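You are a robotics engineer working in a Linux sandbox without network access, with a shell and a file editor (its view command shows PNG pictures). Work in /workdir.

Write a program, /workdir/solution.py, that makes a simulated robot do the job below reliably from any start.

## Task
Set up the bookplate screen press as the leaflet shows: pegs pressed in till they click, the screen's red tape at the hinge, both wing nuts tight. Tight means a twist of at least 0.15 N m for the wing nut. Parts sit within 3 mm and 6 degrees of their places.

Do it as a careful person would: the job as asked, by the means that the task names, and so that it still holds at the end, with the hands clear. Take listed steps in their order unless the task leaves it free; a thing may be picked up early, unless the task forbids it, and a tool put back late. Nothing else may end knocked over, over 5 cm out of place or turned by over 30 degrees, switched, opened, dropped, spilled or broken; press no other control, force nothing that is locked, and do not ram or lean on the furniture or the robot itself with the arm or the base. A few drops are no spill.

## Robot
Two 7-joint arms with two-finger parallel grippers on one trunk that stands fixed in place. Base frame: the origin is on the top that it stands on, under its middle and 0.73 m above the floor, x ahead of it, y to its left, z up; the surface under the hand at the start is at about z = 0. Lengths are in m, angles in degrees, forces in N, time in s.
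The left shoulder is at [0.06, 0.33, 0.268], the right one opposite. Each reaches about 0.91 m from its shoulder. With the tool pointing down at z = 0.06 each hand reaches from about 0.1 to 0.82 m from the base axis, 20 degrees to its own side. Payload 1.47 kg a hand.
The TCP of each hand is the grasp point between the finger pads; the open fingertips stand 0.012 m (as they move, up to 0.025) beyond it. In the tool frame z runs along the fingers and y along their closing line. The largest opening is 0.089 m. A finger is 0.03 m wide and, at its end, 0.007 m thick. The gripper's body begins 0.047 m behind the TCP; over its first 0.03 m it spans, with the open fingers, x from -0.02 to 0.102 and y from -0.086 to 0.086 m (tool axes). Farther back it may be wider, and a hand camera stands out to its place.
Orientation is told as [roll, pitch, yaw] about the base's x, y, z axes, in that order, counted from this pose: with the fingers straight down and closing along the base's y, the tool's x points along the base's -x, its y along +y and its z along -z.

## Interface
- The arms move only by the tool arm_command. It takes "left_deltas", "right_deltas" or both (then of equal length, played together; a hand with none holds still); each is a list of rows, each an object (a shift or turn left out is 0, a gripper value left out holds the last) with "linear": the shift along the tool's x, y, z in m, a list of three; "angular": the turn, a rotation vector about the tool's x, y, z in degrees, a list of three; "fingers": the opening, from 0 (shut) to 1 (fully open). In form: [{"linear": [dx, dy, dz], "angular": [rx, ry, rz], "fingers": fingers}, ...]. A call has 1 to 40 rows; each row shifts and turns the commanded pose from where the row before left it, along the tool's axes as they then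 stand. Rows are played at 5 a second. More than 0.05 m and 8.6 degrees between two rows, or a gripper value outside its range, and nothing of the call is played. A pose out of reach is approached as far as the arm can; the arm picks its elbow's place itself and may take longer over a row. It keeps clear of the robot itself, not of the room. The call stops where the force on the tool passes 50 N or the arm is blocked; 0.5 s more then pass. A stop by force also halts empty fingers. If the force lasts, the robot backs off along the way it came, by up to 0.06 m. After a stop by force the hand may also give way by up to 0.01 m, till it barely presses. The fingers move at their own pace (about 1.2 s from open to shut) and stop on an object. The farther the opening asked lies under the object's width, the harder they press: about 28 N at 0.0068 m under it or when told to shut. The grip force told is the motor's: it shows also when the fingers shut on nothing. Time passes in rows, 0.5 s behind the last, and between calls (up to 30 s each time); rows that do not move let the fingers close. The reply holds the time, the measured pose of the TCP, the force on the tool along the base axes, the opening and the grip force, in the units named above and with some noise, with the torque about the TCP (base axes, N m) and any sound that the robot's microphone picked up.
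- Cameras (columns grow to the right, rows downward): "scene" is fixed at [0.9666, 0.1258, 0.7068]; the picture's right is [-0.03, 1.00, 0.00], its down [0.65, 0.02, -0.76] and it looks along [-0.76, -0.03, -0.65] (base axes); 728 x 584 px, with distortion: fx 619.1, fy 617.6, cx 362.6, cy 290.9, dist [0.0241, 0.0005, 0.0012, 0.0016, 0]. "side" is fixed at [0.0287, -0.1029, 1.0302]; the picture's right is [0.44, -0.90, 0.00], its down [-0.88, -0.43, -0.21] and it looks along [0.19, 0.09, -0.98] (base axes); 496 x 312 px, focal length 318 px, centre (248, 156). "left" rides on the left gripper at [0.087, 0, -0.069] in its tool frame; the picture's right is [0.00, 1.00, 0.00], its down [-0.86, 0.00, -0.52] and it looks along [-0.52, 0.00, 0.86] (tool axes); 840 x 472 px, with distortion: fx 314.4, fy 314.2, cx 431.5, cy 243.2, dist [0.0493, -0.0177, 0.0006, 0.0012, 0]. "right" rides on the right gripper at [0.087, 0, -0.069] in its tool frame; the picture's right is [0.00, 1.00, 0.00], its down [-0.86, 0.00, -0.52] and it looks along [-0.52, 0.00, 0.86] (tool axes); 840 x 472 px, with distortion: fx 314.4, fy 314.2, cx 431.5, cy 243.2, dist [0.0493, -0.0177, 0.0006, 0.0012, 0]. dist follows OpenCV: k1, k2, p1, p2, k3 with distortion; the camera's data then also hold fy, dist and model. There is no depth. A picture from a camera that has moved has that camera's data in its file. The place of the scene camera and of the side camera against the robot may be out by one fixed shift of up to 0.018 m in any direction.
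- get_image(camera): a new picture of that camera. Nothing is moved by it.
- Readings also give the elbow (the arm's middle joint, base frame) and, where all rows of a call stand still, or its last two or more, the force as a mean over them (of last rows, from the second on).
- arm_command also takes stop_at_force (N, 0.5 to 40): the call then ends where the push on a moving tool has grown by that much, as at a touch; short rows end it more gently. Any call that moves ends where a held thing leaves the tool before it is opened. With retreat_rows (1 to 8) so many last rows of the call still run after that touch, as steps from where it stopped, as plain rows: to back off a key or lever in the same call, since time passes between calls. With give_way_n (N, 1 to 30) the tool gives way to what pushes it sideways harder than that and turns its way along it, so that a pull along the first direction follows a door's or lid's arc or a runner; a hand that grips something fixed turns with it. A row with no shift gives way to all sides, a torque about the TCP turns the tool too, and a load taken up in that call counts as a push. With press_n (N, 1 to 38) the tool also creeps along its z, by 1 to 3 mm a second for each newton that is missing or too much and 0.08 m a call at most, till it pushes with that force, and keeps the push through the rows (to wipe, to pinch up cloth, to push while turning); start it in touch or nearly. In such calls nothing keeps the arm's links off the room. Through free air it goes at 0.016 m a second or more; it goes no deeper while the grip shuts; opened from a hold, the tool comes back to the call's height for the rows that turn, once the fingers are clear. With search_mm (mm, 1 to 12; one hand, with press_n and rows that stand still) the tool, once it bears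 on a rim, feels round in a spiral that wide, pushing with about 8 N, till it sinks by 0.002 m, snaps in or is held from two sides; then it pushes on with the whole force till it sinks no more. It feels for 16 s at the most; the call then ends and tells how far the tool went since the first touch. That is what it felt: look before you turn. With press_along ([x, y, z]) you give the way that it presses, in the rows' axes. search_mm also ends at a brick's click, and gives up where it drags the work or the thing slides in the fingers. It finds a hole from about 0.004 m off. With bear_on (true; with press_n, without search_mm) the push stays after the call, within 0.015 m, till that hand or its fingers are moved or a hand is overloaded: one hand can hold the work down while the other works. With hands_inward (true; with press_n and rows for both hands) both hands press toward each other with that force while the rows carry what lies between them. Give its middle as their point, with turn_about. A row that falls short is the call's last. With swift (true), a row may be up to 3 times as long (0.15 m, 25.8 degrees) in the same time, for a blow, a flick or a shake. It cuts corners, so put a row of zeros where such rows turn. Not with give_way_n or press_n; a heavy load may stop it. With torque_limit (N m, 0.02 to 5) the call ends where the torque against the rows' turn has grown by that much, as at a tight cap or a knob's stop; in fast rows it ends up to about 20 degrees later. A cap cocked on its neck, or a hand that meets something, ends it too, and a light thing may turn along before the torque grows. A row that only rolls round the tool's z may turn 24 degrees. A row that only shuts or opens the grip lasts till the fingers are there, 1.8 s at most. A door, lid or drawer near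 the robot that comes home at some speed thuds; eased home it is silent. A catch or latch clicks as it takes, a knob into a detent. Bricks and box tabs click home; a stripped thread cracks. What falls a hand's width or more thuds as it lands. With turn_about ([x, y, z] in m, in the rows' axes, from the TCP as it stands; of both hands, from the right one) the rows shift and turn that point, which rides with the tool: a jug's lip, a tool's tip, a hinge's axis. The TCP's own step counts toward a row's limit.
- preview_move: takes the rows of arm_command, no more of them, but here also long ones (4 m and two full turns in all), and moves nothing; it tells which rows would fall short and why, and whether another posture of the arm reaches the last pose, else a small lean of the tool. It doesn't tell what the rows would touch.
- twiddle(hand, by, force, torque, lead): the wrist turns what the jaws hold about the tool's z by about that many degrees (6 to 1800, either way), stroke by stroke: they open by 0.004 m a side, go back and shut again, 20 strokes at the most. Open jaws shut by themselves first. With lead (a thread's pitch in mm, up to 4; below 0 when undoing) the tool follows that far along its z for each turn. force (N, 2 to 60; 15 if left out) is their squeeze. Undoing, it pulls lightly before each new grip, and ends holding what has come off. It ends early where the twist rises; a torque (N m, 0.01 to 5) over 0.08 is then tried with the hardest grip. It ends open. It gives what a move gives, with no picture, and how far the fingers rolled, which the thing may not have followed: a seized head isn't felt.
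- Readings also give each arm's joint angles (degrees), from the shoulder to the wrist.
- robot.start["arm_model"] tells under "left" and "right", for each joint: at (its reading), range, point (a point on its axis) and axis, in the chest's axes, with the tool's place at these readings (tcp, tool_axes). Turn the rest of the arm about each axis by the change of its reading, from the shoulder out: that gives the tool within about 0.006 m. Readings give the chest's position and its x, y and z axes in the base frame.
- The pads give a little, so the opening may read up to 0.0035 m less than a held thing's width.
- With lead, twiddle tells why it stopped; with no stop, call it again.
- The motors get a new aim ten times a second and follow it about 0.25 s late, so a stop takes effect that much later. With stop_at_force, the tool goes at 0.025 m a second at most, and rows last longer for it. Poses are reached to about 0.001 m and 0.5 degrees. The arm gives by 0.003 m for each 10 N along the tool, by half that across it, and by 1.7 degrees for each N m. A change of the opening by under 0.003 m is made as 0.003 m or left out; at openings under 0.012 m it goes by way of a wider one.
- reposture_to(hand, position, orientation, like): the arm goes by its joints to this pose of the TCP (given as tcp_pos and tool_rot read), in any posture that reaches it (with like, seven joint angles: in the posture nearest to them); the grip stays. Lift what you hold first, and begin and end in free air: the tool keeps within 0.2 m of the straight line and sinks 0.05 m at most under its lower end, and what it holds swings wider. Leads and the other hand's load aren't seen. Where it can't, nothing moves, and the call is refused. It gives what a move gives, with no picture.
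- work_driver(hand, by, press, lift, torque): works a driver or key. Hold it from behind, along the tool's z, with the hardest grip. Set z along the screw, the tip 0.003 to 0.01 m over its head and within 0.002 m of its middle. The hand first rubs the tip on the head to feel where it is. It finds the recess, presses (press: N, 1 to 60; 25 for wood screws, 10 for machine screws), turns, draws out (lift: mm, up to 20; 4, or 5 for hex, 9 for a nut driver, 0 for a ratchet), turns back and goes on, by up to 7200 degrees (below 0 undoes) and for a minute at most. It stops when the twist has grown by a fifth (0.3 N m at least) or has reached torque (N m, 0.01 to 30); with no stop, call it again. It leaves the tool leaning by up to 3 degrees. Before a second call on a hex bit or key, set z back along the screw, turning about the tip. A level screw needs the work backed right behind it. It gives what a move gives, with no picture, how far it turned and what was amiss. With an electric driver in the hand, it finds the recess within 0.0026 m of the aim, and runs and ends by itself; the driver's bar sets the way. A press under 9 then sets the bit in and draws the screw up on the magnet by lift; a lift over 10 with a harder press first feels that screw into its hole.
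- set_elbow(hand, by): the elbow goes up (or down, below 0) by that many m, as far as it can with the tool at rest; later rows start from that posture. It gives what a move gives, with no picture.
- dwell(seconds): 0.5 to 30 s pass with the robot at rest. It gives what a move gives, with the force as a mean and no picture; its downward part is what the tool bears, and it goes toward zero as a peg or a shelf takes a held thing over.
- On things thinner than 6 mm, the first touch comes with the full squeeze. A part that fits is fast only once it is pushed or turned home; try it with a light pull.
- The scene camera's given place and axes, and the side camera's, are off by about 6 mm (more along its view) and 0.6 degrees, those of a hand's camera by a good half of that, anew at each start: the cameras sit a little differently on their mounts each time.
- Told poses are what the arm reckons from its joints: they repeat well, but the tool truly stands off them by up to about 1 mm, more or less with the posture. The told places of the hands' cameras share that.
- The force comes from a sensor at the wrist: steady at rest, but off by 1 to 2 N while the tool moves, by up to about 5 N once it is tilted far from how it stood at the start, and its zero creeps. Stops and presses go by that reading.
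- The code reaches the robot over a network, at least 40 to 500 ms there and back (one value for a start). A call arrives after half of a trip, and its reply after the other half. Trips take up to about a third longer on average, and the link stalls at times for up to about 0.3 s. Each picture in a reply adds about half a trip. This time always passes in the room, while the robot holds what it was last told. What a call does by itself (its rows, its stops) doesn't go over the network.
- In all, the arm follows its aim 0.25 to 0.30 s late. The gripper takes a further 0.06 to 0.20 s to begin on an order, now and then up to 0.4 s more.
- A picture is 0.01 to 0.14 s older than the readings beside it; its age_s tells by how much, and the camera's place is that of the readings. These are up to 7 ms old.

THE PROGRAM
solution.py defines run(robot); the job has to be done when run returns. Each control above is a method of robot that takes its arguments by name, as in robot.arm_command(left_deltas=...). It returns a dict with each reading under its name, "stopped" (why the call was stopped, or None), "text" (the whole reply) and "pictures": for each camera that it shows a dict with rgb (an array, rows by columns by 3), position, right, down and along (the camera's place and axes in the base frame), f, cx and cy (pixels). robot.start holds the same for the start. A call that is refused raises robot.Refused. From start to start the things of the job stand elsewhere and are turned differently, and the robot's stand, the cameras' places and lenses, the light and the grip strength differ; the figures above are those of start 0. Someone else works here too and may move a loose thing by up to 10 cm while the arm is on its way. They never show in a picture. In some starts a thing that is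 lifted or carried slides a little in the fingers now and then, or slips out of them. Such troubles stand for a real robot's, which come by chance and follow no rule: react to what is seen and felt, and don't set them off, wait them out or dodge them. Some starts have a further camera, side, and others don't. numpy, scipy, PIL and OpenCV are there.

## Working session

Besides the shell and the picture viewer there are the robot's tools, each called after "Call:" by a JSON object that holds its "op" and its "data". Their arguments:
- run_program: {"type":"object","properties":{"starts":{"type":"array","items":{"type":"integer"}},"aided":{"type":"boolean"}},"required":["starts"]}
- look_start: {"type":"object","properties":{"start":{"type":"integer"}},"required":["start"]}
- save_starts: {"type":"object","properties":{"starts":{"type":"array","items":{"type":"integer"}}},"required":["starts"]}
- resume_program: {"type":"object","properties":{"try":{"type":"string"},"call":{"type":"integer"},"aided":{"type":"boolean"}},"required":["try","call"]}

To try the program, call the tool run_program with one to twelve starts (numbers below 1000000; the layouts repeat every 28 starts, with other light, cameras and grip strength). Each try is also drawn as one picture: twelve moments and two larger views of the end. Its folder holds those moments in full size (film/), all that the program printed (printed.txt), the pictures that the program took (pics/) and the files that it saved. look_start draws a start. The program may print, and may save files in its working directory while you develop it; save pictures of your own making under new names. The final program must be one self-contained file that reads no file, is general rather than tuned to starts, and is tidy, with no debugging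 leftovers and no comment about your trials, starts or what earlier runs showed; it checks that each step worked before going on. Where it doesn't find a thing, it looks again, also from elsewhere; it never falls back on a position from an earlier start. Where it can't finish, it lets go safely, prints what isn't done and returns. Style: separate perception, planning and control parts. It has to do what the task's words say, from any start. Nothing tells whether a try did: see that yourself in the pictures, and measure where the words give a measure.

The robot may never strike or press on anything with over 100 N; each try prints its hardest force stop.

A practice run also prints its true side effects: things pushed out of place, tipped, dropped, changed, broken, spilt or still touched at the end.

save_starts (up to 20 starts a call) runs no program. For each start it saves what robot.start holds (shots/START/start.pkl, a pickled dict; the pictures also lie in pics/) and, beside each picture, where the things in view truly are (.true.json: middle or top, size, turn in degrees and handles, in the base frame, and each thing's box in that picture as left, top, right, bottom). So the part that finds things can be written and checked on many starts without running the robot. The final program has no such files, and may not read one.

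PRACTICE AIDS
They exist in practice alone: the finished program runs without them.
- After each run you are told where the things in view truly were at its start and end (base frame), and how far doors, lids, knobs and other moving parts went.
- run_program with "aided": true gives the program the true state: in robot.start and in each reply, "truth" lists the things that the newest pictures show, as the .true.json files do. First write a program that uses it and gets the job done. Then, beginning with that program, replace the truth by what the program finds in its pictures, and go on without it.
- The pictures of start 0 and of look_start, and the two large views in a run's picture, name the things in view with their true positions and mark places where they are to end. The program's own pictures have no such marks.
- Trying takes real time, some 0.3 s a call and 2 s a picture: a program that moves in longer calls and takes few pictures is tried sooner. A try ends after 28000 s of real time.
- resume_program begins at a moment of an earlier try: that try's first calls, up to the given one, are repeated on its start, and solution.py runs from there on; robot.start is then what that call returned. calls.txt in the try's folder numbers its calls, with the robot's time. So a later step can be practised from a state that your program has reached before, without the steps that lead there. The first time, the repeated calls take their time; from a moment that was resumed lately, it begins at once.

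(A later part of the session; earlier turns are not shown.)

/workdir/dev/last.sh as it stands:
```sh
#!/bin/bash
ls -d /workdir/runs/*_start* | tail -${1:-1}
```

```bash
cd /workdir && cat src/40_control.py
```

```text
# ======================================================================================
# Control
# ======================================================================================

class Hand:
    """One arm with its gripper and camera. It keeps track of its aim, the commanded pose."""
    ROW_SHIFT, ROW_TURN, CALL_ROWS = 40 * MM, 8.0, 40
    HOP = 40.0
    STIFFNESS = 2 / MM
    TWIST_GIVE = 1.7
    TOUCH = 8.0

    def __init__(self, robot, side):
        self.robot, self.side, self.sign = robot, side, 1 if side == "left" else -1
        self.kinematics, self.camera = Kinematics(robot.start, side), Camera()
        self.reply, self.load, self.tare, self.twist_tare = robot.start, None, np.zeros(3), 0.0
        self.aim = self.pose
        self.park = shift(0.2, self.sign * 0.52, 0.26) @ turn("z", self.sign * 100) @ DOWN
        self.parked_blocks = self.kinematics.blocks(self.kinematics.solve(self.park)[0][0],
                                                    self.park, MAX_OPENING, Kinematics.BERTH)

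    # ---- Readings

    def _reading(self, name):
        return np.array(self.reply[f"{self.side}_{name}"], float)

    @property
    def pose(self):
        rotation = Rotation.from_euler("xyz", self._reading("tool_rot"), degrees=True).as_matrix()
        return rigid(rotation, self._reading("tcp_pos")) @ DOWN

    @property
    def joints(self):
        return self._reading("joint angles")

    @property
    def opening(self):
        return float(self._reading("grip_width"))

    @property
    def force(self):
        return self._reading("force") - self.tare

    @property
    def twist(self):
        return float(self._reading("moment")[2]) - self.twist_tare

    @property
    def clicked(self):
        return "snap" in str(self.reply.get("heard"))

    def blocks(self, berth=0.0):
        return self.kinematics.blocks(self.joints, self.pose, self.opening, berth)

    def load_blocks(self):
        return self.load.kind.shape.blocks(self.pose @ self.load.pose) if self.load else []

    def holds(self, width, slack=0.0):
        """Whether the fingers have stopped on something of that width."""
        return max(width / 2, width - 4 * MM) < self.opening < width + slack + 2.5 * MM

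    @property
    def has_lost_load(self):
        return self.opening < min(self.load.width / 2, 10 * MM)

    def check_load(self):
        if self.has_lost_load:
            raise Trouble(f"the {self.load.kind.name} slipped out of the fingers")

    # ---- Free moves

    def _send(self, rows, **options):
        self.reply = self.robot.arm_command(**{f"{self.side}_deltas": rows}, **options)

    def follow(self, poses, step=ROW_SHIFT, twist=ROW_TURN, **options):
        """Moves through some poses; tells whether nothing stopped the hand."""
        marks = [self.aim]
        for goal in poses:
            start, (distance, angle) = marks[-1], gap(marks[-1], goal)
            count = max(1, int(np.ceil(max(distance / step, angle / twist) - 1e-6)))
            marks += [blend(start, goal, (k + 1) / count) for k in range(count)]
        rows = [dict(zip(("linear", "angular"), (part.tolist() for part in difference(a, b))))
                for a, b in zip(marks, marks[1:])]
        for first in range(0, len(rows), self.CALL_ROWS):
            self._send(rows[first:first + self.CALL_ROWS], **options)
            if self.reply["stopped"] or any("out of reach" in key for key in self.reply):
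                self.aim = self.pose
                return False
        self.aim = poses[-1]
        return True

    def move(self, *poses, **options):
        """Moves through some poses, and makes sure of it."""
        if not self.follow(poses, **options):
            self._check_arrival(poses[-1])

    def _check_arrival(self, goal):
        if self.reply["stopped"]:
            if self.load:
                self.check_load()
            raise Trouble(f"the {self.side} hand was {self.reply['stopped']}")
        if not close(self.pose, goal, 4 * MM, 3):
            self.aim = self.pose
            raise Trouble(f"the {self.side} hand did not reach its goal")

    def sweep(self, way, goal):
        """Goes by its joints along a way of postures to a goal pose, in short hops."""
        hops = np.vstack([np.linspace(a, b, int(Router.swing(a, b) / self.HOP) + 2)[1:]
                          for a, b in zip(way, way[1:])])
        for joints, pose in zip(hops, [*self.kinematics.forward(hops)[0][:-1], goal]):
            angles = Rotation.from_matrix((pose @ DOWN)[:3, :3]).as_euler("xyz", degrees=True)
            self.reply = self.robot.reposture_to(hand=self.side, position=pose[:3, 3].tolist(),
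                                                 orientation=angles.tolist(), like=joints.tolist())
            self.aim = self.pose if self.reply["stopped"] else pose
            self._check_arrival(pose)
        self.settle(1.5 * MM)

    def settle(self, tolerance=0.8 * MM):
        """Corrects what the tool is off its aim in free air."""
        goal = self.aim
        for _ in range(3):
            distance, angle = gap(self.pose, goal)
            if distance < tolerance and angle < 0.5:
                break
            self.aim = blend(goal, self.pose, 1.0 if distance > 1.5 * MM else 0.6)
            self.move(goal)
            self.aim = goal

    def grip(self, opening):
        if abs(opening - self.opening) > 1.5 * MM:
            self._send([{"fingers": float(np.clip(opening / MAX_OPENING, 0, 1))}])

    def rest(self):
        """Comes to rest in free air and takes what the wrist then bears as no force."""
        self.reply = self.robot.dwell(seconds=0.5)
        self.tare, self.twist_tare = self._reading("force"), self._reading("moment")[2]

    def look(self, others):
        self.rest()
        picture = self.robot.get_image(camera=self.side)["pictures"][self.side]
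        return View(picture, self.pose, self.opening, self.camera,
                    [*others, *self.kinematics.column()])

    # ---- Moves that expect a touch

    def advance(self, goal):
        """Goes straight to a pose unless it touches something; returns how far it fell short."""
        if self.follow([goal], step=5 * MM, stop_at_force=self.TOUCH):
            return 0.0
        return gap(self.pose, goal)[0]

    def take(self, tool, grasp, name):
        """Goes the last way to a tool pose and shuts the fingers on the thing there."""
        opening = self.opening
        self.move(backed(tool, min(STAND_OFF, gap(self.pose, tool)[0])))
        short = self.advance(backed(tool, 8 * MM))
        if not short:
            self.settle(1.0 * MM)
            short = self.advance(tool)
        if short > 2.5 * MM:
            raise Trouble(f"the fingers touched something on their way to the {name}")
        self.grip(0)
        if not self.holds(grasp.width, grasp.slack):
            self.grip(opening)
            raise Trouble(f"the fingers did not close on the {name}")

    def let_go(self, opening):
        """Takes the push off what the fingers hold, opens them and rises clear."""
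        self.load = None
        self.relax()
        self.grip(opening)
        self.move(raised(self.aim, 10 * MM), step=5 * MM)
        self.move(raised(self.aim, STAND_OFF - 10 * MM))

    def lower(self, goal, limit):
        """Steps down onto a pose till it meets a force or hears a click; returns its height over it.

        In free air the tool is kept over the goal; in touch it gives way to side forces, and goes
        against the outward creep of an arm that pushes down.
        """
        inward = (self.kinematics.base - goal[:3, 3])[:2]
        inward /= np.linalg.norm(inward)
        for _ in range(70):
            force, miss = self.force, (goal - self.pose)[:3, 3]
            if force[2] > limit or miss[2] > 5 * MM:
                break
            if np.linalg.norm(force) < 1.2:
                drop, side = 2 * MM, 0.5 * miss[:2] * (np.linalg.norm(miss[:2]) > 0.4 * MM)
            else:
                drop, side = 1.2 * MM, 0.7 * force[:2] / self.STIFFNESS
                side += 0.5 * drop * inward * (force[2] > 2)
            self.move(shift(*side, -drop) @ self.aim)
            if self.clicked:
                break
        return self.pose[2, 3] - goal[2, 3]

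    def relax(self, push=1.0):
        """Gives way till only a light push downward is left."""
        for _ in range(4):
            excess = self.force - (0, 0, push)
            if np.linalg.norm(excess * (0.5, 0.5, 1)) < 1.8:
                break
            drift = self.pose[:3, 3] - self.aim[:3, 3]
            share = 1 - push / max(push, self.force[2])
            step = share * drift if self.force[2] > 5 else excess * (0.2 * MM, 0.2 * MM, 0.4 * MM)
            self.move(shift(*step) @ self.aim)

    def roll(self, angle, lead, torque):
        """Turns a nut along its thread; tells whether it met the torque on the way."""
        self.follow([self.aim @ shift(z=lead * part / 360) @ turn("z", part)
                     for part in (angle / 2, angle)], twist=18, torque_limit=torque)
        if self.reply["stopped"] and "torque" not in self.reply["stopped"]:
            raise Trouble(f"the {self.side} hand was stopped ({self.reply['stopped']})")
        return bool(self.reply["stopped"])

    def regrip(self, angle, opening):
        """Opens the fingers, rolls by an angle and shuts them again."""
        self.relax()
        self.grip(opening)
        self.move(self.aim @ turn("z", angle / 2), self.aim @ turn("z", angle), twist=23)
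        self.grip(0)

    def wrench(self, angle, torque):
        """Turns a nut on by small steps, up to an angle; tells whether it took the torque."""
        for _ in range(int(angle / 4)):
            if self.twist < torque:
                self.move(self.aim @ turn("z", 4))
        twist = self.twist
        self.move(self.aim @ turn("z", -self.TWIST_GIVE * twist))
        return twist >= torque


class Rig:
    """Both arms among the things on the bench; while one works, the other is parked."""

    def __init__(self, robot):
        self.hands = {side: Hand(robot, side) for side in ("left", "right")}
        self.bench = Bench(min(-0.42, self.hands["right"].pose[1, 3] - 0.14))
        self.shunned = []

    def other(self, hand):
        return self.hands["right" if hand.side == "left" else "left"]

    def surroundings(self, but=None):
        return self.bench.blocks(but) + self.bench.walls + [TABLE]

    def planner(self, hand, but=None):
        return Planner(hand.side, hand.kinematics,
                       self.surroundings(but) + self.other(hand).parked_blocks, self.shunned)

    def planners(self, but=None):
        return [self.planner(hand, but) for hand in self.hands.values()]

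    def handiest(self, plans):
        """The cheapest of some plans if the way there is counted, too."""
        return min(filter(None, plans), default=None,
                   key=lambda plan: plan.cost + gap(self.hands[plan.side].pose, plan.tool)[0])

    def move(self, hand, goal, joints=None):
        """Brings a hand to a pose by a clear way, with the other hand staying where it is."""
        other = self.other(hand)
        blocks = self.surroundings() + other.blocks(Kinematics.BERTH) + other.load_blocks()
        points = np.vstack([*hand_skin(round(hand.opening, 3), coarse=True),
                            *([load_skin(hand.load)] if hand.load else [])])
        posture = hand.kinematics.solve(goal, joints)[0][0]
        way = Router(hand.kinematics, blocks, points, hand.joints, posture).route()
        if way is None:
            raise Trouble(f"there is no clear way for the {hand.side} hand")
        hand.sweep(way, goal)

    def park(self, hand):
        if gap(hand.pose, hand.park)[0] > 10 * MM:
            self.move(hand, hand.park)

    def travel(self, hand, goal, joints=None):
        self.park(self.other(hand))
        self.move(hand, goal, joints)

    def look(self, hand):
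        return hand.look(self.other(hand).blocks())

    def measure_load(self, hand, height_known=False):
        """Measures how a hand holds its load; returns the picture.

        If the load seems to have slid, it is seen once more against another background.
        """
        views = [self.look(hand)]
        hand.check_load()
        pose = fit_load(views, hand.load, height_known)
        if not close(pose, hand.load.pose, 2.5 * MM, 4):
            aim = hand.aim
            hand.advance(raised(aim, 20 * MM))
            views.append(self.look(hand))
            hand.move(aim)
            pose = fit_load(views, hand.load, height_known)
        hand.load.pose = pose
        return views[0]

    def view_of(self, target, distance, yaw, lean, hands=None):
        """A picture of a point from about the given direction, or None if no hand can take it."""
        hands = hands or [hand for hand in self.hands.values() if not hand.load]
        plan = self.handiest([self.planner(hand).sight(target, distance, yaw, lean)
                              for hand in hands])
        if plan is None:
            return None
        hand = self.hands[plan.side]
        self.travel(hand, plan.tool, plan.joints)
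        return self.look(hand)
```

```bash
cd /workdir && cat src/50_job.py src/90_run.py
```

```text
# ======================================================================================
# The job
# ======================================================================================

class Scout:
    """Moves the cameras about to find the press and its parts."""

    def __init__(self, rig):
        self.rig, self.bench, self.looks = rig, rig.bench, 0

    def survey(self):
        """Finds the board, calibrates both cameras on it and maps the table."""
        rig, bench = self.rig, self.bench
        for hand in sorted(rig.hands.values(), key=lambda hand: hand.sign * hand.pose[1, 3]):
            rig.park(hand)
        views = self._find_board()
        for hand in reversed(rig.hands.values()):
            end = 0.5 + hand.sign * bench.board[1, 3]
            for y in np.linspace(0.1, end, int(np.ceil((end - 0.1) / 0.21)) + 1)[1:]:
                views.append(self._overview(hand, 0.28, y))
            self._calibrate(hand)
        for view in views:
            view.remount(view.camera.mount)
        bench.leaflet = leaflet_blocks(locate_leaflet(views, bench.board))
        bench.discover(views)
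        for _ in range(6):
            if any(bench.missing(kind) for kind in STEPS):
                self._look_further()

    def _overview(self, hand, x, y):
        self.rig.travel(hand, sight_pose((x, hand.sign * y, 0), 0.35, hand.sign * 90, 0))
        return self.rig.look(hand)

    def _find_board(self):
        views = []
        for x, y in ((0.3, 0.1), (0.33, 0.0), (0.27, 0.2)):
            views += [self._overview(hand, x, y) for hand in self.rig.hands.values()]
            for view in views[-2:]:
                if (board := spot_board(view)) is not None:
                    self.bench.set_board(board)
                    return views
        raise Trouble("the press board was not found")

    def _calibrate(self, hand):
        middle = transform(self.bench.board, RINGS.mean(0))
        away = middle - hand.kinematics.base
        bearing = np.degrees(np.arctan2(away[1], away[0]))
        for distance in (0.23, 0.2):
            views = [self.rig.view_of(middle, distance, bearing + hand.sign * yaw, lean, [hand])
                     for yaw, lean in ((310, 10), (240, 35), (180, 0), (120, 35), (50, 0))]
            board = calibrate(hand.camera, list(filter(None, views)), self.bench.board)
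            if board is not None:
                self.bench.board = board
                return
        raise Trouble(f"the {hand.side} camera could not be calibrated on the board's rings")

    def _look_further(self):
        """Takes a close look at an unsure thing, or else where the table has been seen least."""
        def reachable(points):
            return np.min([np.linalg.norm(points - hand.kinematics.base, axis=1)
                           for hand in self.rig.hands.values()], axis=0) < 0.78

        self.looks += 1
        unsure = [thing for thing in self.bench.loose if not thing.sure and thing.visits < 2]
        if unsure and self.looks % 3:
            thing = max(unsure, key=lambda thing: thing.score - thing.visits)
            thing.visits += 1
            target, distance = thing.middle, 0.19
        else:
            target, distance = self.bench.next_to_see(reachable), 0.24
        if view := self.rig.view_of(target, distance, 137.5 * self.looks, 15):
            self.bench.review(view)

    def find(self, kind, looks):
        """Looks round till all things of a kind are surely known; tells whether they are."""
        for _ in range(looks):
            if self.bench.missing(kind):
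                self._look_further()
        return not self.bench.missing(kind)


class Handler:
    """Picks things up, passes them on and lays them down."""

    def __init__(self, rig):
        self.rig, self.bench = rig, rig.bench

    def pick_up(self, thing, plan):
        """Grasps a thing; returns the hand, or None if a close look calls for another plan."""
        rig, hand = self.rig, self.rig.hands[plan.side]
        rig.shunned.append(plan.tool)
        rig.travel(hand, backed(plan.tool, STAND_OFF), plan.joints)
        rig.shunned.pop()
        hand.grip(plan.opening)
        view = rig.look(hand)
        present = self.bench.remeasure(thing, view)
        self.bench.review(view)
        choices = all_round(thing.kind, [plan.grasp])
        plan = present and rig.planner(hand, thing).pick(thing, choices, near=plan.tool)
        if not plan or thing not in self.bench.loose:
            return None
        hand.grip(plan.opening)
        rig.shunned.append(plan.tool)
        self._grasp(hand, thing, plan)
        rig.shunned.pop()
        self.bench.loose.remove(thing)
        first, second = way_out(hand.aim)
        hand.move(first, step=5 * MM)
        hand.move(second)
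        hand.check_load()
        return hand

    @staticmethod
    def _grasp(hand, thing, plan):
        hand.take(plan.tool, plan.grasp, thing.kind.name)
        off = difference(plan.tool, hand.pose)[0] * (1, 0, 1)
        hand.load = Load(thing.kind, invert(plan.tool @ shift(*off)) @ thing.pose, hand.opening,
                         thing.pose)

    def hand_over(self, giver, seat):
        """Passes what a hand holds to the other, in a grasp that can seat it; returns that hand."""
        rig, taker, load = self.rig, self.rig.other(giver), giver.load
        plans = plan_handover(rig.planner(giver), rig.planner(taker), load, seat)
        if not plans:
            raise Trouble(f"the hands cannot meet to pass the {load.kind.name}")
        give, take = plans
        on_part = invert(give.tool @ load.pose) @ take.tool
        rig.travel(giver, give.tool, give.joints)
        views = [rig.measure_load(giver)]
        pose = offered = giver.pose @ load.pose
        rig.move(taker, backed(pose @ on_part, 2 * STAND_OFF), take.joints)
        taker.grip(take.opening)
        for distance in (2 * STAND_OFF, STAND_OFF, 15 * MM):
            if len(views) > 1 and taker.advance(backed(pose @ on_part, distance)):
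                raise Trouble("the hands touched each other")
            views.append(rig.look(taker))
            pose = fit_offered(views, load.kind, offered)
        self._grasp(taker, Thing(load.kind, pose), replace(take, tool=pose @ on_part))
        giver.load, taker.load.rest = None, seat
        giver.grip(give.opening)
        giver.move(backed(giver.aim, 20 * MM), step=5 * MM)
        giver.move(backed(giver.aim, 2 * STAND_OFF - 20 * MM))
        taker.rest()
        taker.check_load()
        return taker

    def lay_down(self, hand):
        """Lays what a hand holds on a new, free place, if possible the same way up as before."""
        rig, load, planner = self.rig, hand.load, self.rig.planner(hand)
        places = free_places(rig.planners(), self.bench, load.kind, load.rest[:3, 3])
        plan = (planner.set_down(load, load.rest, *places)
                or planner.set_down(load, DOWN @ load.pose, *places))
        if not plan:
            raise Trouble(f"there is no place to lay the {load.kind.name} down")
        rig.travel(hand, way_out(plan.tool)[-1], plan.joints)
        hand.move(raised(plan.tool, LIFT))
        hand.rest()
        hand.check_load()
        hand.lower(plan.tool, 2.0)
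        thing = Thing(load.kind, hand.pose @ load.pose)
        self.bench.loose.append(thing)
        hand.let_go(plan.opening)
        view = rig.look(hand)
        self.bench.remeasure(thing, view)
        self.bench.review(view)

    def set_aside(self, thing):
        """Lays a thing so that it is easy to get at; tells whether it can be picked up at all."""
        plan = plan_shift(self.rig.planners(thing), thing)
        if plan and (hand := self.pick_up(thing, plan)):
            hand.load.rest = rigid((righting(thing) @ thing.pose)[:3, :3], thing.middle)
            self.lay_down(hand)
        return bool(plan)

    def clear(self, hand):
        """Backs a hand off after some trouble, and lays down what it still holds."""
        if hand.load:
            hand.rest()
            if hand.has_lost_load:
                hand.load = None
                self.bench.doubt(hand.pose[:3, 3])
        if hand.load:
            if hand.pose[2, 3] < 0.16 and hand.advance(raised(hand.aim, 35 * MM)):
                hand.advance(backed(hand.aim, STAND_OFF))
            self.lay_down(hand)
        elif hand.pose[2, 3] < 0.2:
            hand.advance(backed(hand.aim, STAND_OFF))


class Setter:
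    """Sets parts into their seats on the press and makes them fast."""
    PEG_PUSH = 40.0
    TORQUE = 0.35

    def __init__(self, rig):
        self.rig, self.bench = rig, rig.bench

    def place(self, hand, seat):
        """Brings what a hand holds into a seat and lets go; a peg is pressed home on the way."""
        kind = hand.load.kind
        try:
            plan = self._insert(hand, seat)
        except Trouble:
            if not hand.has_lost_load or gap(hand.pose, self.bench.board @ seat)[0] > 0.14:
                raise
            print(f"The {kind.name} slipped out of the fingers over its place.")
            return self._check_fallen(hand, seat)
        if kind in PEGS and not hand.clicked:
            hand.lower(plan.tool, self.PEG_PUSH)
        part = Thing(kind, invert(self.bench.board) @ plan.tool @ hand.load.pose, seat=seat,
                     fast=hand.clicked if kind in PEGS else kind is not NUT)
        self.bench.fitted.append(part)
        hand.let_go(plan.opening)
        self._confirm(part, hand)

    def _check_fallen(self, hand, seat):
        """Checks whether a part that slipped out over its seat has fallen into it."""
        kind, hand.load = hand.load.kind, None
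        part = Thing(kind, seat, seat=seat, fast=not kind.play)
        hand.advance(raised(hand.aim, 25 * MM))
        hand.grip(MAX_OPENING / 2)
        self.bench.fitted.append(part)
        self._confirm(part, hand)

    def _insert(self, hand, seat):
        """Feels for the seat with what a hand holds; returns the plan with the tool's last goal."""
        load, kind = hand.load, hand.load.kind
        plan, board = self._hover(hand, seat)
        height = kind.rims[0]
        for radius in (1.1 * MM, 1.7 * MM, 2.4 * MM):
            for offset in probe_offsets(radius):
                goal = nearest(seating_tools(load, board @ seat), hand.aim)
                aim = shift(*turn("z", heading(goal, 1) - 90)[:2, :2] @ offset) @ goal
                hand.move(raised(aim, height + 2.5 * MM))
                hand.settle()
                hand.rest()
                hand.check_load()
                height = hand.lower(aim, 5.0)
                if kind.play + 1.5 * MM < height < kind.rims[0] - 1.5 * MM and not hand.clicked:
                    height = hand.lower(aim, 12.0)
                if height < kind.play + 2.8 * MM or hand.clicked:
                    return replace(plan, tool=aim)
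                hand.move(raised(aim, height + 2.5 * MM))
                if not offset.any():
                    excess = height - kind.rims[0]
                    if excess > 1.5 * MM:
                        load.pose = invert(goal) @ raised(goal @ load.pose, -excess)
                        height -= excess
                    board = self._measure(hand, height_known=True)
        raise Trouble(f"the {kind.name} did not go into its place")

    def _hover(self, hand, seat):
        """Holds a part over its seat; returns the plan and the board's pose as seen from there."""
        load = hand.load
        for _ in range(3):
            plan = self.rig.planner(hand).put(load, self.bench.board @ seat)
            if not plan:
                raise Trouble(f"the {load.kind.name} cannot be seated as it is held")
            self.rig.travel(hand, raised(plan.tool, load.kind.rims[0] + HOVER), plan.joints)
            board = self._measure(hand)
            goal = nearest(seating_tools(load, board @ seat), plan.tool)
            if close(goal, plan.tool, 5 * MM, 5):
                return plan, board
        raise Trouble(f"the {load.kind.name} does not keep still in the fingers")

    def _measure(self, hand, height_known=False):
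        """Measures the held part and the board; returns the board's pose."""
        view = self.rig.measure_load(hand, height_known)
        board = self.bench.measure_board([view], hand.load_blocks())
        return self.bench.board if board is None else board

    def _confirm(self, part, hand):
        """Checks in a picture that a part is in its seat; if need be, from several sides."""
        view = self.rig.look(hand)
        for yaw in (0, 120, 240, None):
            if view and self.bench.inspect(part, view):
                return
            if yaw is not None:
                middle = transform(self.bench.board, part.middle)
                view = self.rig.view_of(middle, 0.17 + part.kind.shape.radius, yaw, 25)
        self.bench.fitted.remove(part)
        self.bench.doubt(middle)
        raise Trouble(f"the {part.kind.name} is not in its place")

    def _come_over(self, part, plan):
        """Brings a hand near a part in its seat and measures both it and the board from there."""
        hand = self.rig.hands[plan.side]
        self.rig.travel(hand, backed(plan.tool, STAND_OFF), plan.joints)
        hand.grip(plan.opening)
        if not self.bench.inspect(part, self.rig.look(hand)):
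            self._confirm(part, hand)
            self.rig.shunned.append(plan.tool)
            raise Trouble(f"the {part.kind.name} did not show clearly")
        return hand

    def press_home(self, peg):
        """Takes a new hold of a peg that stands in its hole and presses it till it clicks."""
        rig = self.rig
        proud = Thing(peg.kind, raised(self.bench.board @ peg.seat, peg.kind.play))
        plan = cheapest_of(planner.pick(proud, all_round(peg.kind, peg.kind.puts))
                           for planner in rig.planners(peg))
        if not plan:
            raise Trouble("no hand can get at the peg")
        hand = self._come_over(peg, plan)
        tool = raised(self.bench.board @ peg.seat, peg.kind.play) @ invert(proud.pose) @ plan.tool
        hand.take(tool, plan.grasp, peg.kind.name)
        hand.relax()
        hand.lower(raised(tool, -peg.kind.play), self.PEG_PUSH)
        peg.fast = hand.clicked
        hand.let_go(plan.opening)
        if not peg.fast:
            raise Trouble("the peg did not click")

    def tighten(self, nut):
        """Runs a wing nut down its stud by half turns till it takes the torque."""
        rig, bench = self.rig, self.bench
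        plan = rig.handiest([planner.screw(bench.board @ nut.seat) for planner in rig.planners(nut)])
        if not plan:
            raise Trouble("no hand can turn the wing nut")

        def hold():
            """The tool pose that holds the nut as it stands now."""
            angle = (heading(plan.tool) - heading(bench.board @ nut.pose) + 90) % 180 - 90
            axis = transform(bench.board, nut.seat[:3, 3])
            return shift(*axis[:2] - plan.tool[:2, 3], nut.height) @ plan.tool @ turn("z", angle)

        hand = self._come_over(nut, replace(plan, tool=hold()))
        hand.move(raised(hold(), STAND_OFF))
        hand.take(hold(), NUT_GRIP, NUT.name)
        try:
            tight = self._run_down(hand, plan.tool)
        finally:
            hand.let_go(WING_ROOM)
        self._confirm(nut, hand)
        nut.fast = tight and nut.height < 3 * MM
        if not nut.fast:
            raise Trouble(f"the wing nut is not tight, {nut.height / MM:.1f} mm above its seat")

    def _run_down(self, hand, middle):
        """Turns a held nut by strokes about a middle pose; tells whether it took the torque."""
        def rest_of_stroke():
            return 90 - difference(middle, hand.aim)[1][2]

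        for stroke in range(20):
            hand.relax(3.0 if stroke < 2 else 1.0)
            if (hand.roll(rest_of_stroke(), THREAD_LEAD, 0.8 * self.TORQUE)
                    and hand.wrench(rest_of_stroke() + 10, self.TORQUE)):
                return True
            hand.regrip(-180, WING_ROOM)
        return False


class Job:
    """Sets the parts on the press one after the other."""
    ATTEMPTS = 12

    def __init__(self, robot):
        self.rig = Rig(robot)
        self.bench, self.scout = self.rig.bench, Scout(self.rig)
        self.handler, self.setter = Handler(self.rig), Setter(self.rig)
        self.troubles, self.looked_under = (Trouble, robot.Refused), False

    def steps(self):
        """Each step's name with the action that does it."""
        yield "finding the press and its parts", self.scout.survey
        for kind in STEPS:
            for number, seat in enumerate(kind.seats, 1):
                name = f"{kind.name} {number}" if len(kind.seats) > 1 else kind.name
                yield name, partial(self.install, kind, seat)

    def attempt(self, name, action):
        """Tries a step till it works; tells whether it did."""
        for _ in range(self.ATTEMPTS):
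            try:
                action()
                return True
            except self.troubles as trouble:
                print(f"{name}: {trouble}")
                self.recover()
        return False

    def install(self, kind, seat):
        if not self.bench.part_in(seat):
            self.setter.place(self.fetch(kind, self.bench.board @ seat), seat)
        part = self.bench.part_in(seat)
        if not part.fast:
            (self.setter.tighten if kind is NUT else self.setter.press_home)(part)

    def fetch(self, kind, seat):
        """Gets a thing of a kind into a grasp that can seat it; returns the hand."""
        for hand in self.rig.hands.values():
            if hand.load:
                self.handler.clear(hand)
        for _ in range(8):
            self.search(kind)
            plans = [(plan_fetch(self.rig.planners(thing), thing, seat), thing)
                     for thing in self.bench.known(kind)]
            plans = [(plan, thing) for plan, thing in plans if plan]
            if not plans:
                self.make_way(kind, seat)
                continue
            plan, thing = min(plans, key=lambda entry: (not entry[1].sure, -entry[1].floor,
                                                        entry[0].cost))
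            if hand := self.handler.pick_up(thing, plan):
                return self.handler.hand_over(hand, seat) if plan.passed_on else hand
        raise Trouble(f"no {kind.name} could be picked up")

    def search(self, kind):
        """Looks for the missing things of a kind; they may lie under a fallen squeegee."""
        if not self.scout.find(kind, 6):
            for thing in self.bench.known(SQUEEGEE):
                if slant(thing.pose) > 45 and not self.looked_under:
                    self.looked_under = True
                    self.bench.doubt(thing.middle)
                    self.handler.set_aside(thing)
            if not self.scout.find(kind, 16) and not self.bench.known(kind):
                raise Trouble(f"no {kind.name} was found")

    def make_way(self, kind, seat):
        """Moves a thing that cannot be fetched from where it lies, or else what is in the way."""
        wanted = self.bench.known(kind)
        seatable = any(planner.put(nominal_load(kind, grasp), seat)
                       for planner in self.rig.planners() for grasp in kind.puts)
        places = np.array([thing.middle for thing in wanted] if seatable else [seat[:3, 3]])
        neighbours = {thing: min(block.distance(places).min() for block in thing.blocks)
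                      for thing in self.bench.loose if thing.kind.seats}
        for thing in sorted(neighbours, key=neighbours.get):
            if neighbours[thing] < 0.1 and self.handler.set_aside(thing):
                return
        for thing in wanted:
            self.bench.forget(thing)
        raise Trouble(f"no hand can bring the {kind.name} from where it lies to its place")

    def recover(self):
        """Brings both hands clear and empty, so that a step can begin anew."""
        for hand in sorted(self.rig.hands.values(), key=lambda hand: bool(hand.load)):
            for _ in range(3):
                try:
                    self.handler.clear(hand)
                    break
                except self.troubles as trouble:
                    print(f"clearing the {hand.side} hand: {trouble}")

    def finish(self):
        """Parks both hands."""
        for hand in self.rig.hands.values():
            self.attempt(f"parking the {hand.side} hand", partial(self.rig.park, hand))


def run(robot):
    job = Job(robot)
    steps = list(job.steps())
    while steps and job.attempt(*steps[0]):
        steps.pop(0)
    job.finish()
    print("Not done: " + ", ".join(name for name, _ in steps) if steps else "The press is set up.")
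```

```bash
cd /workdir && cat dev/rec.py dev/spy.py; cat dev/nt.sh dev/tr.sh
```

```text
# ---------------- dev only
import pickle, time, traceback, os
np.set_printoptions(precision=1,suppress=True,linewidth=200)
class Rec:
    def __init__(s,robot): s.r=robot; s.start=robot.start; s.Refused=robot.Refused; s.log=[]; s.last=robot.start; s.n=0; s.tag=''; s.calls=[]; s.truth=None
    def __getattr__(s,name):
        def call(**k):
            s.n+=1; r=getattr(s.r,name)(**k)
            if name=='get_image':
                h=k['camera']; p=dict(r['pictures'][h]); p['png']=cv2.imencode('.png',p.pop('rgb'))[1]
                p.update(tag=s.tag,n=s.n,hand=h,read={a:v for a,v in s.last.items() if a not in('pictures','text','truth','arm_model')},truth=r.get('truth')); s.log.append(p); s.truth=r.get('truth')
                s.calls.append(f"{s.n} PIC {h[0]} #{len(s.log)-1}")
            elif name!='preview_move':
                s.last=r
                h=k.get('hand') or ('left' if 'left_deltas' in k else 'right' if 'right_deltas' in k else None) or getattr(s,'h','left'); s.h=h
                ex={a:(v[-70:] if isinstance(v,str) else v) for a,v in r.items() if not (a.startswith('left_') or a.startswith('right_') or a.startswith('stopped in') or a in('text','truth','pictures','chest position','chest axes','t','stops so far') or 'joints allow' in a or 'mean' in a or name=='set_elbow') and v is not None}
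                opt={a:v for a,v in k.items() if 'deltas' not in a and a not in('hand','position','orientation','like','seconds','by')}
                s.calls.append(f"{s.n} {r['t']} {name[:5]} {h[0]} {len(k.get(h+'_deltas',[]))} {opt} p{np.array(r[h+'_tcp_pos'])*1e3} r{r[h+'_tool_rot']} F{r[h+'_force']} M{r[h+'_moment']} {'like%s'%np.round(k['like']).astype(int) if 'like' in k else ''} w{r[h+'_grip_width']*1e3:.1f}/{r[h+'_finger_force']} q{np.round(r[h+'_joint angles']).astype(int)} {ex}")
            else: s.calls.append(f"{s.n} preview {r['text'][:150]}")
            return r
        return call
    def note(s,*a): s.calls.append('# '+' '.join(map(str,a)))
    def save(s): [pickle.dump(s.log[k:k+50],open(f'log{k//50:02d}.pkl','wb')) for k in range(0,len(s.log),50)]; open('trace.txt','w').write('\n'.join(s.calls)+'\n')
KINDS={k.name:k for k in STEPS+[RACK,JAW_REST]}
class Pk(pickle.Pickler):
    def persistent_id(s,o): return ('K',o.name) if isinstance(o,Kind) else None
class Up(pickle.Unpickler):
    def persistent_load(s,p): return KINDS[p[1]]
    def find_class(s,m,n): return globals()[n] if n in('Thing','Block','Camera','Load') else super().find_class(m,n)
def plain(o): return {k:v for k,v in o.__dict__.items()}
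def dump_state(job,robot,k):
    b=job.bench; B=lambda L:[(x.pose,x.half,x.radius) for x in L]; T=lambda L:[(t.kind.name,t.pose,t.score,t.floor) for t in L]
    st=dict(k=k,t=robot.last['t'],n=robot.n,board=b.board,table=b.table,leaflet=B(b.leaflet),seen=b.seen,loose=T(b.loose),fitted=T(b.fitted),
            hands={s:(h.camera.mount,h.camera.white,h.aim) for s,h in job.rig.hands.items()},start={a:robot.start[a] for a in('arm_model','chest axes','chest position')})
    pickle.dump(st,open(f'state{k}.pkl','wb'))
def load_state(job,st):
    b=job.bench; b.set_board(st['table']); b.board=st['board']; b.leaflet=[Block(*x) for x in st['leaflet']]; b.seen=st['seen']
    b.loose[:]=[Thing(KINDS[n],p,s,(),f) for n,p,s,f in st['loose']]; b.fitted[:]=[Thing(KINDS[n],p,s,(),f,min(KINDS[n].seats,key=lambda S:gap(S,p)[0]),True) for n,p,s,f in st['fitted']]
    for s,h in job.rig.hands.items(): h.camera.mount,h.camera.white,h.aim=st['hands'][s]
def pz(T): return f"{T[:3,3]*1e3} h{heading(T):.1f} s{slant(T):.1f}"
def dz(a,b): l,r=difference(a,b); return f"{l*1e3}{r}"
def spy(robot):
    G=globals()
    def wrap(owner,name,post=None,pre=None):
        f=G[name] if owner is None else getattr(owner,name)
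        def g(*a,**k):
            x=pre(*a,**k) if pre else None; t=time.process_time(); r=f(*a,**k)
            if post: robot.note(name,post(r,x,*a,**k),f'cpu{time.process_time()-t:.1f}')
            return r
        if owner is None: G[name]=g
        else: setattr(owner,name,g)
    def tr(kind,P):
        key={'jaw':'clamp','wing nut':'wing','yellow peg':'yellow','black peg':'black'}.get(kind.name,kind.name)
        c=[t for t in robot.truth or [] if key in t['name']]
        if not c: return ''
        t=min(c,key=lambda t:np.linalg.norm(np.array(t['centre'])-P)); return f"TRUE d{(P-t['centre'])*1e3} y{t.get('yaw')} t{t.get('tilt')}"
    wrap(None,'fit_load',lambda r,x,v,l,*a:f"{l.kind.name} v{len(v)} {a} {dz(l.pose,r)} {tr(l.kind,transform(v[-1].tool@r,l.kind.shape.middle))}")
    wrap(None,'fit_offered',lambda r,x,v,k,p:f"{dz(p,r)} {tr(k,transform(r,k.shape.middle))}")
    wrap(Bench,'measure_board',lambda r,x,b,*a,**k:'NONE' if r is None else f"{dz(x,r)} {pz(r)} e{Fitter(BOARD,r,a[0],b.fitted_blocks()+b.loose_blocks()+list(a[1] if len(a)>1 else [])).judge(r).edge:.2f}",lambda b,*a,**k:b.board)
    wrap(Bench,'remeasure',lambda r,x,b,t,v:f"{t.kind.name} {r} {dz(x[0],t.pose)} sc{x[1]:.2f}>{t.score:.2f} {'roll%.0f'%t.roll if t.roll else ''} {tr(t.kind,t.middle)}",lambda b,t,v:(t.pose,t.score))
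    wrap(Bench,'inspect',lambda r,x,b,p,v:f"{p.kind.name} {r} {dz(p.seat,p.pose)} {tr(p.kind,transform(b.board,p.middle))}")
    wrap(Hand,'wrench',lambda r,x,h,*a:f"{r} in {robot.n-x} calls, left {h.twist:.2f}",lambda *a:robot.n)
    def routed(r,x,R):
        if r is None: pickle.dump((R.ends,R.points,[(b.pose,b.half,b.radius) for b in R.for_links.blocks],R.kinematics.base),open(f'noway{robot.n}.pkl','wb'))
        return f"{r and len(r)} {R.end_rooms*1e3} {R.ends[1].round()}"
    wrap(Router,'route',routed)
    wrap(Bench,'forget',lambda r,x,b,t:f"{t.kind.name} {t.middle*1e3}")
    wrap(Bench,'discover',lambda r,x,b,v:' '.join(f"{t.kind.name}{(t.middle*1e3).round()}{t.score:.2f}" for t in b.loose if t not in x)+' missing:'+','.join(k.name for k in STEPS if b.missing(k)),lambda b,v:list(b.loose))
    wrap(Handler,'pick_up',None,lambda s,t,p:robot.note('PICK',t.kind.name,t.middle*1e3,p.side,f'cost{p.cost:.1f} slant{slant(p.tool):.0f} open{p.opening*1e3:.0f}'))
    wrap(Handler,'hand_over',None,lambda *a:robot.note('HANDOVER'))
    wrap(Handler,'lay_down',None,lambda *a:robot.note('LAYDOWN'))
    wrap(Hand,'lower',lambda r,x,h,g,l,*a,**k:f"limit{l} above{r*1e3:.1f} off{(h.pose-g)[:2,3]*1e3} F{h.force} click{int(h.clicked)}")
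    if 'more_spies' in G: more_spies(robot,wrap,tr)
def run(robot):
    robot=Rec(robot); st=None; t0=time.time()
    if RESUME:
        st=pickle.load(open(RESUME,'rb')); robot.start={**robot.start,**st['start']}; robot.n=st['n']
    spy(robot); job=Job(robot); P=print
    globals()['print']=lambda *a:(P(*a),robot.note('PRINT',*a))
    try:
        if st: load_state(job,st)
        for k,(name,action) in enumerate(job.steps()):
            if st and k<=st['k']: continue
            if k>LAST: break
            robot.tag=name; robot.note('STEP',k,name)
            if not job.attempt(name,action): P('GAVE UP',name); break
            dump_state(job,robot,k); robot.note('STATE',k,'call',robot.n)
        job.finish()
    except BaseException: P(traceback.format_exc()[-700:])
    finally: robot.save(); P(f'real {time.time()-t0:.0f}s cpu {time.process_time():.0f}s')
#!/bin/bash
# notes of a run
d=${D:-$(/workdir/dev/last.sh)}
grep '^#' $d/trace.txt | sed -e 's/  */ /g; s/\[ /[/g; s/ \]/]/g; s/^# //; s/ cpu0\.[0-9]//' | grep -v '^discover missing:$' | cut -c1-${W:-220}
#!/bin/bash
# compact trace
d=${D:-$(/workdir/dev/last.sh)}
sed -e "s/arm_c //; s/ {}//g; s/q\[[^]]*\]//; s/'stops so far': [0-9]*//; s/the commanded pose is now the measured one//; s/, / /g; s/  */ /g" $d/trace.txt | grep -v '^# go True' | cut -c1-${W:-330}
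```

```bash
cd /workdir && cat dev/t_survey.py dev/t_insp.py dev/lib3.py dev/t_route.py; ls runs; ls runs/*/log*.pkl
```

```text
# replays the survey pictures of runs: t_survey.py DIRS
exec(open('/workdir/dev/lib3.py').read())
KN={'yellow':YELLOW_PEG,'black':BLACK_PEG,'platen':PLATEN,'screen':SCREEN,'clamp':JAW,'spacer':SPACER,'wing':NUT,'squeegee':SQUEEGEE,'rack':RACK,'jaw rest':JAW_REST}
def check(b,T):
    out=[]
    for th in b.loose:
        c=[t for t in T if any(k in t['name'] and K is th.kind for k,K in KN.items())]; t=min(c,key=lambda t:np.linalg.norm(th.middle-t['centre'])) if c else None
        e=np.linalg.norm(th.middle-t['centre'])*1e3 if t else 999; tilt=np.degrees(np.arccos(np.clip(th.pose[2,2],-1,1)))
        out.append('%s %.2f'%(th.kind.name[:2]+th.kind.name[-1],th.score)+(' ERR%.0f t%.0f/%s %s'%(e,tilt,t and t['tilt'],(th.middle*1e3).round()) if e>5 or abs(tilt-t['tilt'])>8 else ''))
    return ', '.join(out)+' MISSING '+str([(k.name,b.missing(k)) for k in b.SEARCH_ORDER if b.missing(k)])
if __name__=='__main__':
  for d in sys.argv[1:]:
    job=restore(d,0); P=Pics(d,job); b=job.bench; V=[P[i] for i in range(len(P.log)) if P.log[i]['tag'].startswith('finding')]; T=alltruth(V)
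    print(d,len(V),'\n was:',check(b,T))
    ov=[v for v in V if abs(v.eye[2]-.35)<.01 and abs(v.eye[0]-.3)<.04]; b.loose=[]; b.seen*=0; t0=time.time(); b.discover(ov)
    print(' now:',len(ov),check(b,T),'%.0fs'%(time.time()-t0))
exec(open('/workdir/dev/lib3.py').read())
np.set_printoptions(precision=1)
def states(d): return sorted(int(f.split('state')[-1][:-4]) for f in glob.glob(d+'/state*.pkl'))
SE=[None]+[(K,s) for K in STEPS for s in K.seats]
_c=Fit.convinces
def conv(f,k,expected=False): print(f'e{f.edge:.2f} p{f.paint:.2f} s{f.share:.2f}',end=' '); return _c(f,k,expected)
Fit.convinces=conv; ims=[]
for d in sys.argv[1:]:
  for k in states(d):
    if not k: continue
    job=restore(d,k); P=Pics(d,job); n=pickle.load(open(f'{d}/state{k}.pkl','rb'))['n']; i=max(j for j,p in enumerate(P.log) if p['n']<=n); v=P[i]; b=job.bench
    K,seat=SE[k]; part=min((p for p in b.fitted if p.kind is K),key=lambda p:gap(p.pose,seat)[0]); t=time.time()
    print(k,K.name,end=' '); ok=b.inspect(part,v); print(ok,dz(seat,part.pose),f'{time.time()-t:.1f}s')
    ims.append(overlay(v,K.shape,b.board@part.pose,K.shape.radius*2.6+.01,250,b.blocks(but=part)))
ims+=[ims[0]*0]*(-len(ims)%5)
cv2.imwrite('/tmp/a.png',np.vstack([np.hstack(ims[k:k+5]) for k in range(0,len(ims),5)])[...,::-1])
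exec(open('/workdir/dev/lib2.py').read())
import subprocess,time
exec(open('/workdir/dev/spy.py').read())
def last(): return '/workdir/'+subprocess.check_output('/workdir/dev/last.sh').decode().strip().replace('/workdir/','')
class FakeRobot:
    Refused=KeyError
    def __init__(s,st): s.start=st
def restore(d,k):
    st=pickle.load(open(f'{d}/state{k}.pkl','rb')); job=Job(FakeRobot({**start(int(d.split('start')[-1])%28),**st['start']})); load_state(job,st); return job
class Pics:
    def __init__(s,d,job): s.d=d; s.log=[p for f in sorted(glob.glob(d+'/log*.pkl')) for p in pickle.load(open(f,'rb'))]; s.job=job
    def __getitem__(s,i):
        p=dict(s.log[i]); h=p['hand']; r=p['read']; p['rgb']=cv2.imdecode(p.pop('png'),1); H=s.job.rig.hands[h]; O=s.job.rig.other(H); H.reply=O.reply=r
        v=View(p,H.pose,H.opening,H.camera,O.blocks()+H.kinematics.column()); v.read=r; v.tag=p['tag']; v.side=h; v.truth=p.get('truth'); v.n=p['n']; return v
def near(b,x,y): return min(b.loose,key=lambda t:np.hypot(t.middle[0]*1e3-x,t.middle[1]*1e3-y))
exec(open('/workdir/dev/world.py').read())
for s in map(int,sys.argv[1:]):
    b=world(s); st=start(s); K={h:Kinematics(st,h) for h in('left','right')}; t0=time.time(); out=[]; O={'left':'right','right':'left'}
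    PK={h:shift(.2,sg*.52,.26)@turn('z',sg*100)@DOWN for h,sg in(('left',1),('right',-1))}
    QP={h:K[h].solve(PK[h])[0][0] for h in K}
    PB={h:K[h].blocks(QP[h],PK[h],.089,Kinematics.BERTH) for h in K}
    pl=lambda th:[Planner(h,K[h],b.blocks(th)+b.walls+[TABLE]+PB[O[h]]) for h in K]
    stats=[]
    def go(h,q,goal,joints,w,load,tag):
        pts=np.vstack([*hand_skin(w,True),*([load_skin(load)] if load else [])]); t=time.time(); g=K[h].solve(goal,joints)[0][0]
        R=Router(K[h],b.blocks()+b.walls+[TABLE]+PB[O[h]],pts,q,g); way=R.route(); t=time.time()-t
        if way is None or t>2: out.append(f'[{tag} {h[0]} {way and len(way)} {t:.0f}s rooms{R.end_rooms*1e3}]')
        if way: stats.append((len(way)-1,sum(int(R.swing(a,c)/40)+1 for a,c in zip(way,way[1:])),t))
        return g
    for kind in STEPS:
        for seat in kind.seats:
            for att in range(3):
                ths=b.known(kind)
                if not ths: break
                ps=[(plan_fetch(pl(th),th,b.board@seat),th) for th in ths]; ps=[p for p in ps if p[0]]
                if ps: p,th=min(ps,key=lambda k:k[0].cost)
                else: th=ths[0]; p=plan_shift(pl(th),th)
                if not p: out.append(f'!!{kind.name} {th.middle*1e3}'); b.loose.remove(th); break
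                h=p.side; q=go(h,QP[h],backed(p.tool,STAND_OFF),p.joints,.046,None,'to '+kind.name)
                b.loose.remove(th); P=pl(None); ld=Load(kind,invert(p.tool)@th.pose,p.grasp.width); q=K[h].solve(way_out(p.tool)[-1],q)[0][0]
                if not ps:
                    d=P[h!='left'].set_down(ld,righting(th)@th.pose,*free_places(P,b,kind,th.middle))
                    if not d: out.append(f'!!down {kind.name}'); break
                    go(h,q,way_out(d.tool)[-1],d.joints,round(ld.width,3),ld,'down '+kind.name); b.loose.append(Thing(kind,d.tool@ld.pose)); out.append(f'S:{kind.name}{p.cost:.1f}'); continue
                if p.passed_on:
                    give,take=plan_handover(*(P if h=='left' else P[::-1]),ld,b.board@seat)
                    go(h,q,give.tool,give.joints,round(ld.width,3),ld,'meet '+kind.name); h=O[h]; q=take.joints; ld=nominal_load(kind,take.grasp)
                put=P[h!='left'].put(ld,b.board@seat)
                q=go(h,q,raised(put.tool,kind.rims[0]+HOVER),put.joints,round(ld.width,3),ld,'seat '+kind.name); break
            b.fitted.append(Thing(kind,seat))
    st=np.array(stats); print(s,' '.join(out),f'n{len(st)} segs{st[:,0].mean():.1f} hops{st[:,1].mean():.1f} max{st[:,1].max():.0f} cpu{st[:,2].sum():.0f}/{time.time()-t0:.0f}s',flush=True)
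002_start1
004_start0
005_start0
006_start0
007_start0
008_start0
009_start31
009_start32
009_start33
010_start0
011_start0
012_start0
013_start0
014_start0
015_start34
015_start38
015_start41
015_start48
016_start36
016_start39
016_start44
016_start66
016_start69
017_start0
018_start0
019_start0
020_start0
021_start0
022_start0
023_start0
024_start0
025_start116
025_start29
025_start58
025_start87
026_start116
026_start117
026_start118
026_start119
026_start120
026_start121
026_start122
026_start123
026_start124
026_start125
026_start126
026_start29
027_start0
028_start0
029_start0
runs/005_start0/log.pkl
runs/006_start0/log.pkl
runs/007_start0/log.pkl
runs/008_start0/log.pkl
runs/009_start31/log.pkl
runs/009_start32/log.pkl
runs/009_start33/log.pkl
runs/010_start0/log.pkl
runs/011_start0/log.pkl
runs/012_start0/log.pkl
runs/013_start0/log.pkl
runs/014_start0/log.pkl
runs/015_start34/log.pkl
runs/015_start38/log.pkl
runs/015_start41/log.pkl
runs/015_start48/log.pkl
runs/016_start36/log.pkl
runs/016_start39/log.pkl
runs/016_start44/log.pkl
runs/016_start66/log.pkl
runs/016_start69/log.pkl
runs/017_start0/log.pkl
runs/018_start0/log.pkl
runs/019_start0/log.pkl
runs/020_start0/log.pkl
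runs/021_start0/log.pkl
runs/022_start0/log.pkl
runs/023_start0/log.pkl
runs/024_start0/log.pkl
runs/025_start116/log.pkl
runs/026_start117/log.pkl
runs/026_start123/log.pkl
runs/026_start126/log.pkl
runs/029_start0/log00.pkl
```

```bash
cd /workdir && export OMP_NUM_THREADS=1; (timeout 550 python3 dev/t_survey.py runs/025_start116 runs/026_start117 runs/026_start123 runs/026_start126 > /tmp/sv.txt 2>&1 &) ; timeout 500 python3 dev/t_insp.py runs/026_start123 2>&1 | tail -30; sleep 60; cat /tmp/sv.txt
```

```text
1 yellow peg e0.70 p0.52 s0.94 True [ 0.1 -0.   0. ][-0.   0.4 -0.1] 0.4s
2 yellow peg e0.81 p0.76 s0.94 True [0.2 0.1 0. ][-0.2  0.1 -0.1] 0.3s
3 yellow peg e0.75 p0.39 s0.94 True [-0.2  0.1  0. ][ 0.2 -0.  -0. ] 0.3s
4 black peg e0.68 p0.88 s0.97 True [-0.2  0.2  0. ][-0.4 -0.1  0. ] 0.3s
5 black peg e0.69 p0.90 s1.00 True [ 0.  -0.2  0. ][-0.1  0.3 -0.1] 0.3s
6 platen e0.87 p0.96 s1.00 True [ 0.3 -0.2  0. ][ 0.1 -0.2  0. ] 0.3s
7 screen e0.90 p0.76 s0.89 True [-0.3  0.6  0. ][-0.1  0.6 -0.1] 0.3s
8 jaw e0.67 p0.92 s0.95 True [ 0.2 -0.2  0. ][-0.   0.2 -0. ] 0.3s
9 jaw e0.85 p0.91 s0.90 True [ 0.2 -0.2  0. ][ 0.2 -0.3  0.5] 0.3s
10 spacer e0.86 p0.63 s0.79 True [-0.2 -0.2  0. ][0.1 0.3 0. ] 0.3s
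11 spacer e0.72 p0.68 s0.79 True [0.1 0.4 0. ][-0.   0.1 -0. ] 0.3s
12 wing nut e0.58 p0.48 s1.00 True [ 0.2 -0.1  0. ][ -0.2  -0.1 132.4] 0.4s
13 wing nut e0.67 p0.62 s0.91 True [ 0.2 -0.1  0. ][-0.1  0.3 55.7] 0.4s
14 squeegee e0.78 p0.95 s0.94 True [0.3 0.1 0. ][-0.4 -1.2  0.1] 0.3s
```

```bash
sleep 120; cat /tmp/sv.txt
```

```text
runs/025_start116 17 
 was: scn 1.29, pln 1.39, jaw 1.32, jaw 1.27, yeg 1.20, yeg 1.13, yeg 0.95, blg 1.12, blg 1.11, pek 1.25, jat 1.35, spr 1.32, spr 1.27, wit 1.03, wit 0.54 ERR442 t90/90 [  46. -279.    7.], sqe 1.38 MISSING [('wing nut', 1)]
 now: 7 scn 1.29, pln 1.39, jaw 1.32, jaw 1.27, yeg 1.20, yeg 1.13, yeg 0.95, blg 1.12, blg 1.11, pek 1.25, jat 1.35, spr 1.32, spr 1.27, wit 1.03, sqe 1.38, wit 0.66 ERR339 t0/90 [419. -81.  30.] MISSING [('wing nut', 1)] 31s
runs/026_start117 17 
 was: scn 1.31, pln 1.38, jaw 1.21, jaw 1.17, yeg 1.15, yeg 1.15, yeg 1.13, blg 1.07, blg 1.01, pek 1.10, jat 1.13, spr 1.22, spr 1.20, wit 1.01, wit 0.84, sqe 1.08 MISSING []
 now: 7 scn 1.31, pln 1.38, jaw 1.21, jaw 1.17, yeg 1.15, yeg 1.15, yeg 1.13, blg 1.07, blg 1.01, pek 1.10, jat 1.13, spr 1.22, spr 1.20, wit 1.01, wit 0.84, sqe 1.08 MISSING [] 14s
runs/026_start123 17 
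 was: scn 1.29, pln 1.38, jaw 1.22, jaw 1.18, yeg 1.16, yeg 1.15, yeg 1.13, blg 1.11, blg 1.06, pek 1.16, jat 1.34, spr 1.38, spr 1.31, wit 1.02, wit 0.84, sqe 1.10 MISSING []
 now: 7 scn 1.29, pln 1.38, jaw 1.22, jaw 1.18, yeg 1.16, yeg 1.15, yeg 1.13, blg 1.11, blg 1.06, pek 1.16, jat 1.34, spr 1.38, spr 1.31, wit 1.02, wit 0.84, sqe 1.10 MISSING [] 12s
runs/026_start126 19 
 was: scn 1.27, pln 1.40, jaw 1.32, jaw 1.22, yeg 1.13, yeg 1.11, yeg 1.09, blg 1.13, blg 0.91, pek 1.24, jat 1.33, spr 1.38, wit 1.06, wit 0.96, sqe 1.13 MISSING [('spacer', 1)]
 now: 7 scn 1.27, pln 1.40, jaw 1.32, jaw 1.22, yeg 1.13, yeg 1.11, yeg 1.09, blg 1.13, blg 0.91, pek 1.24, jat 1.33, spr 1.38, wit 1.06, wit 0.96, sqe 1.13 MISSING [('spacer', 1)] 16s
```

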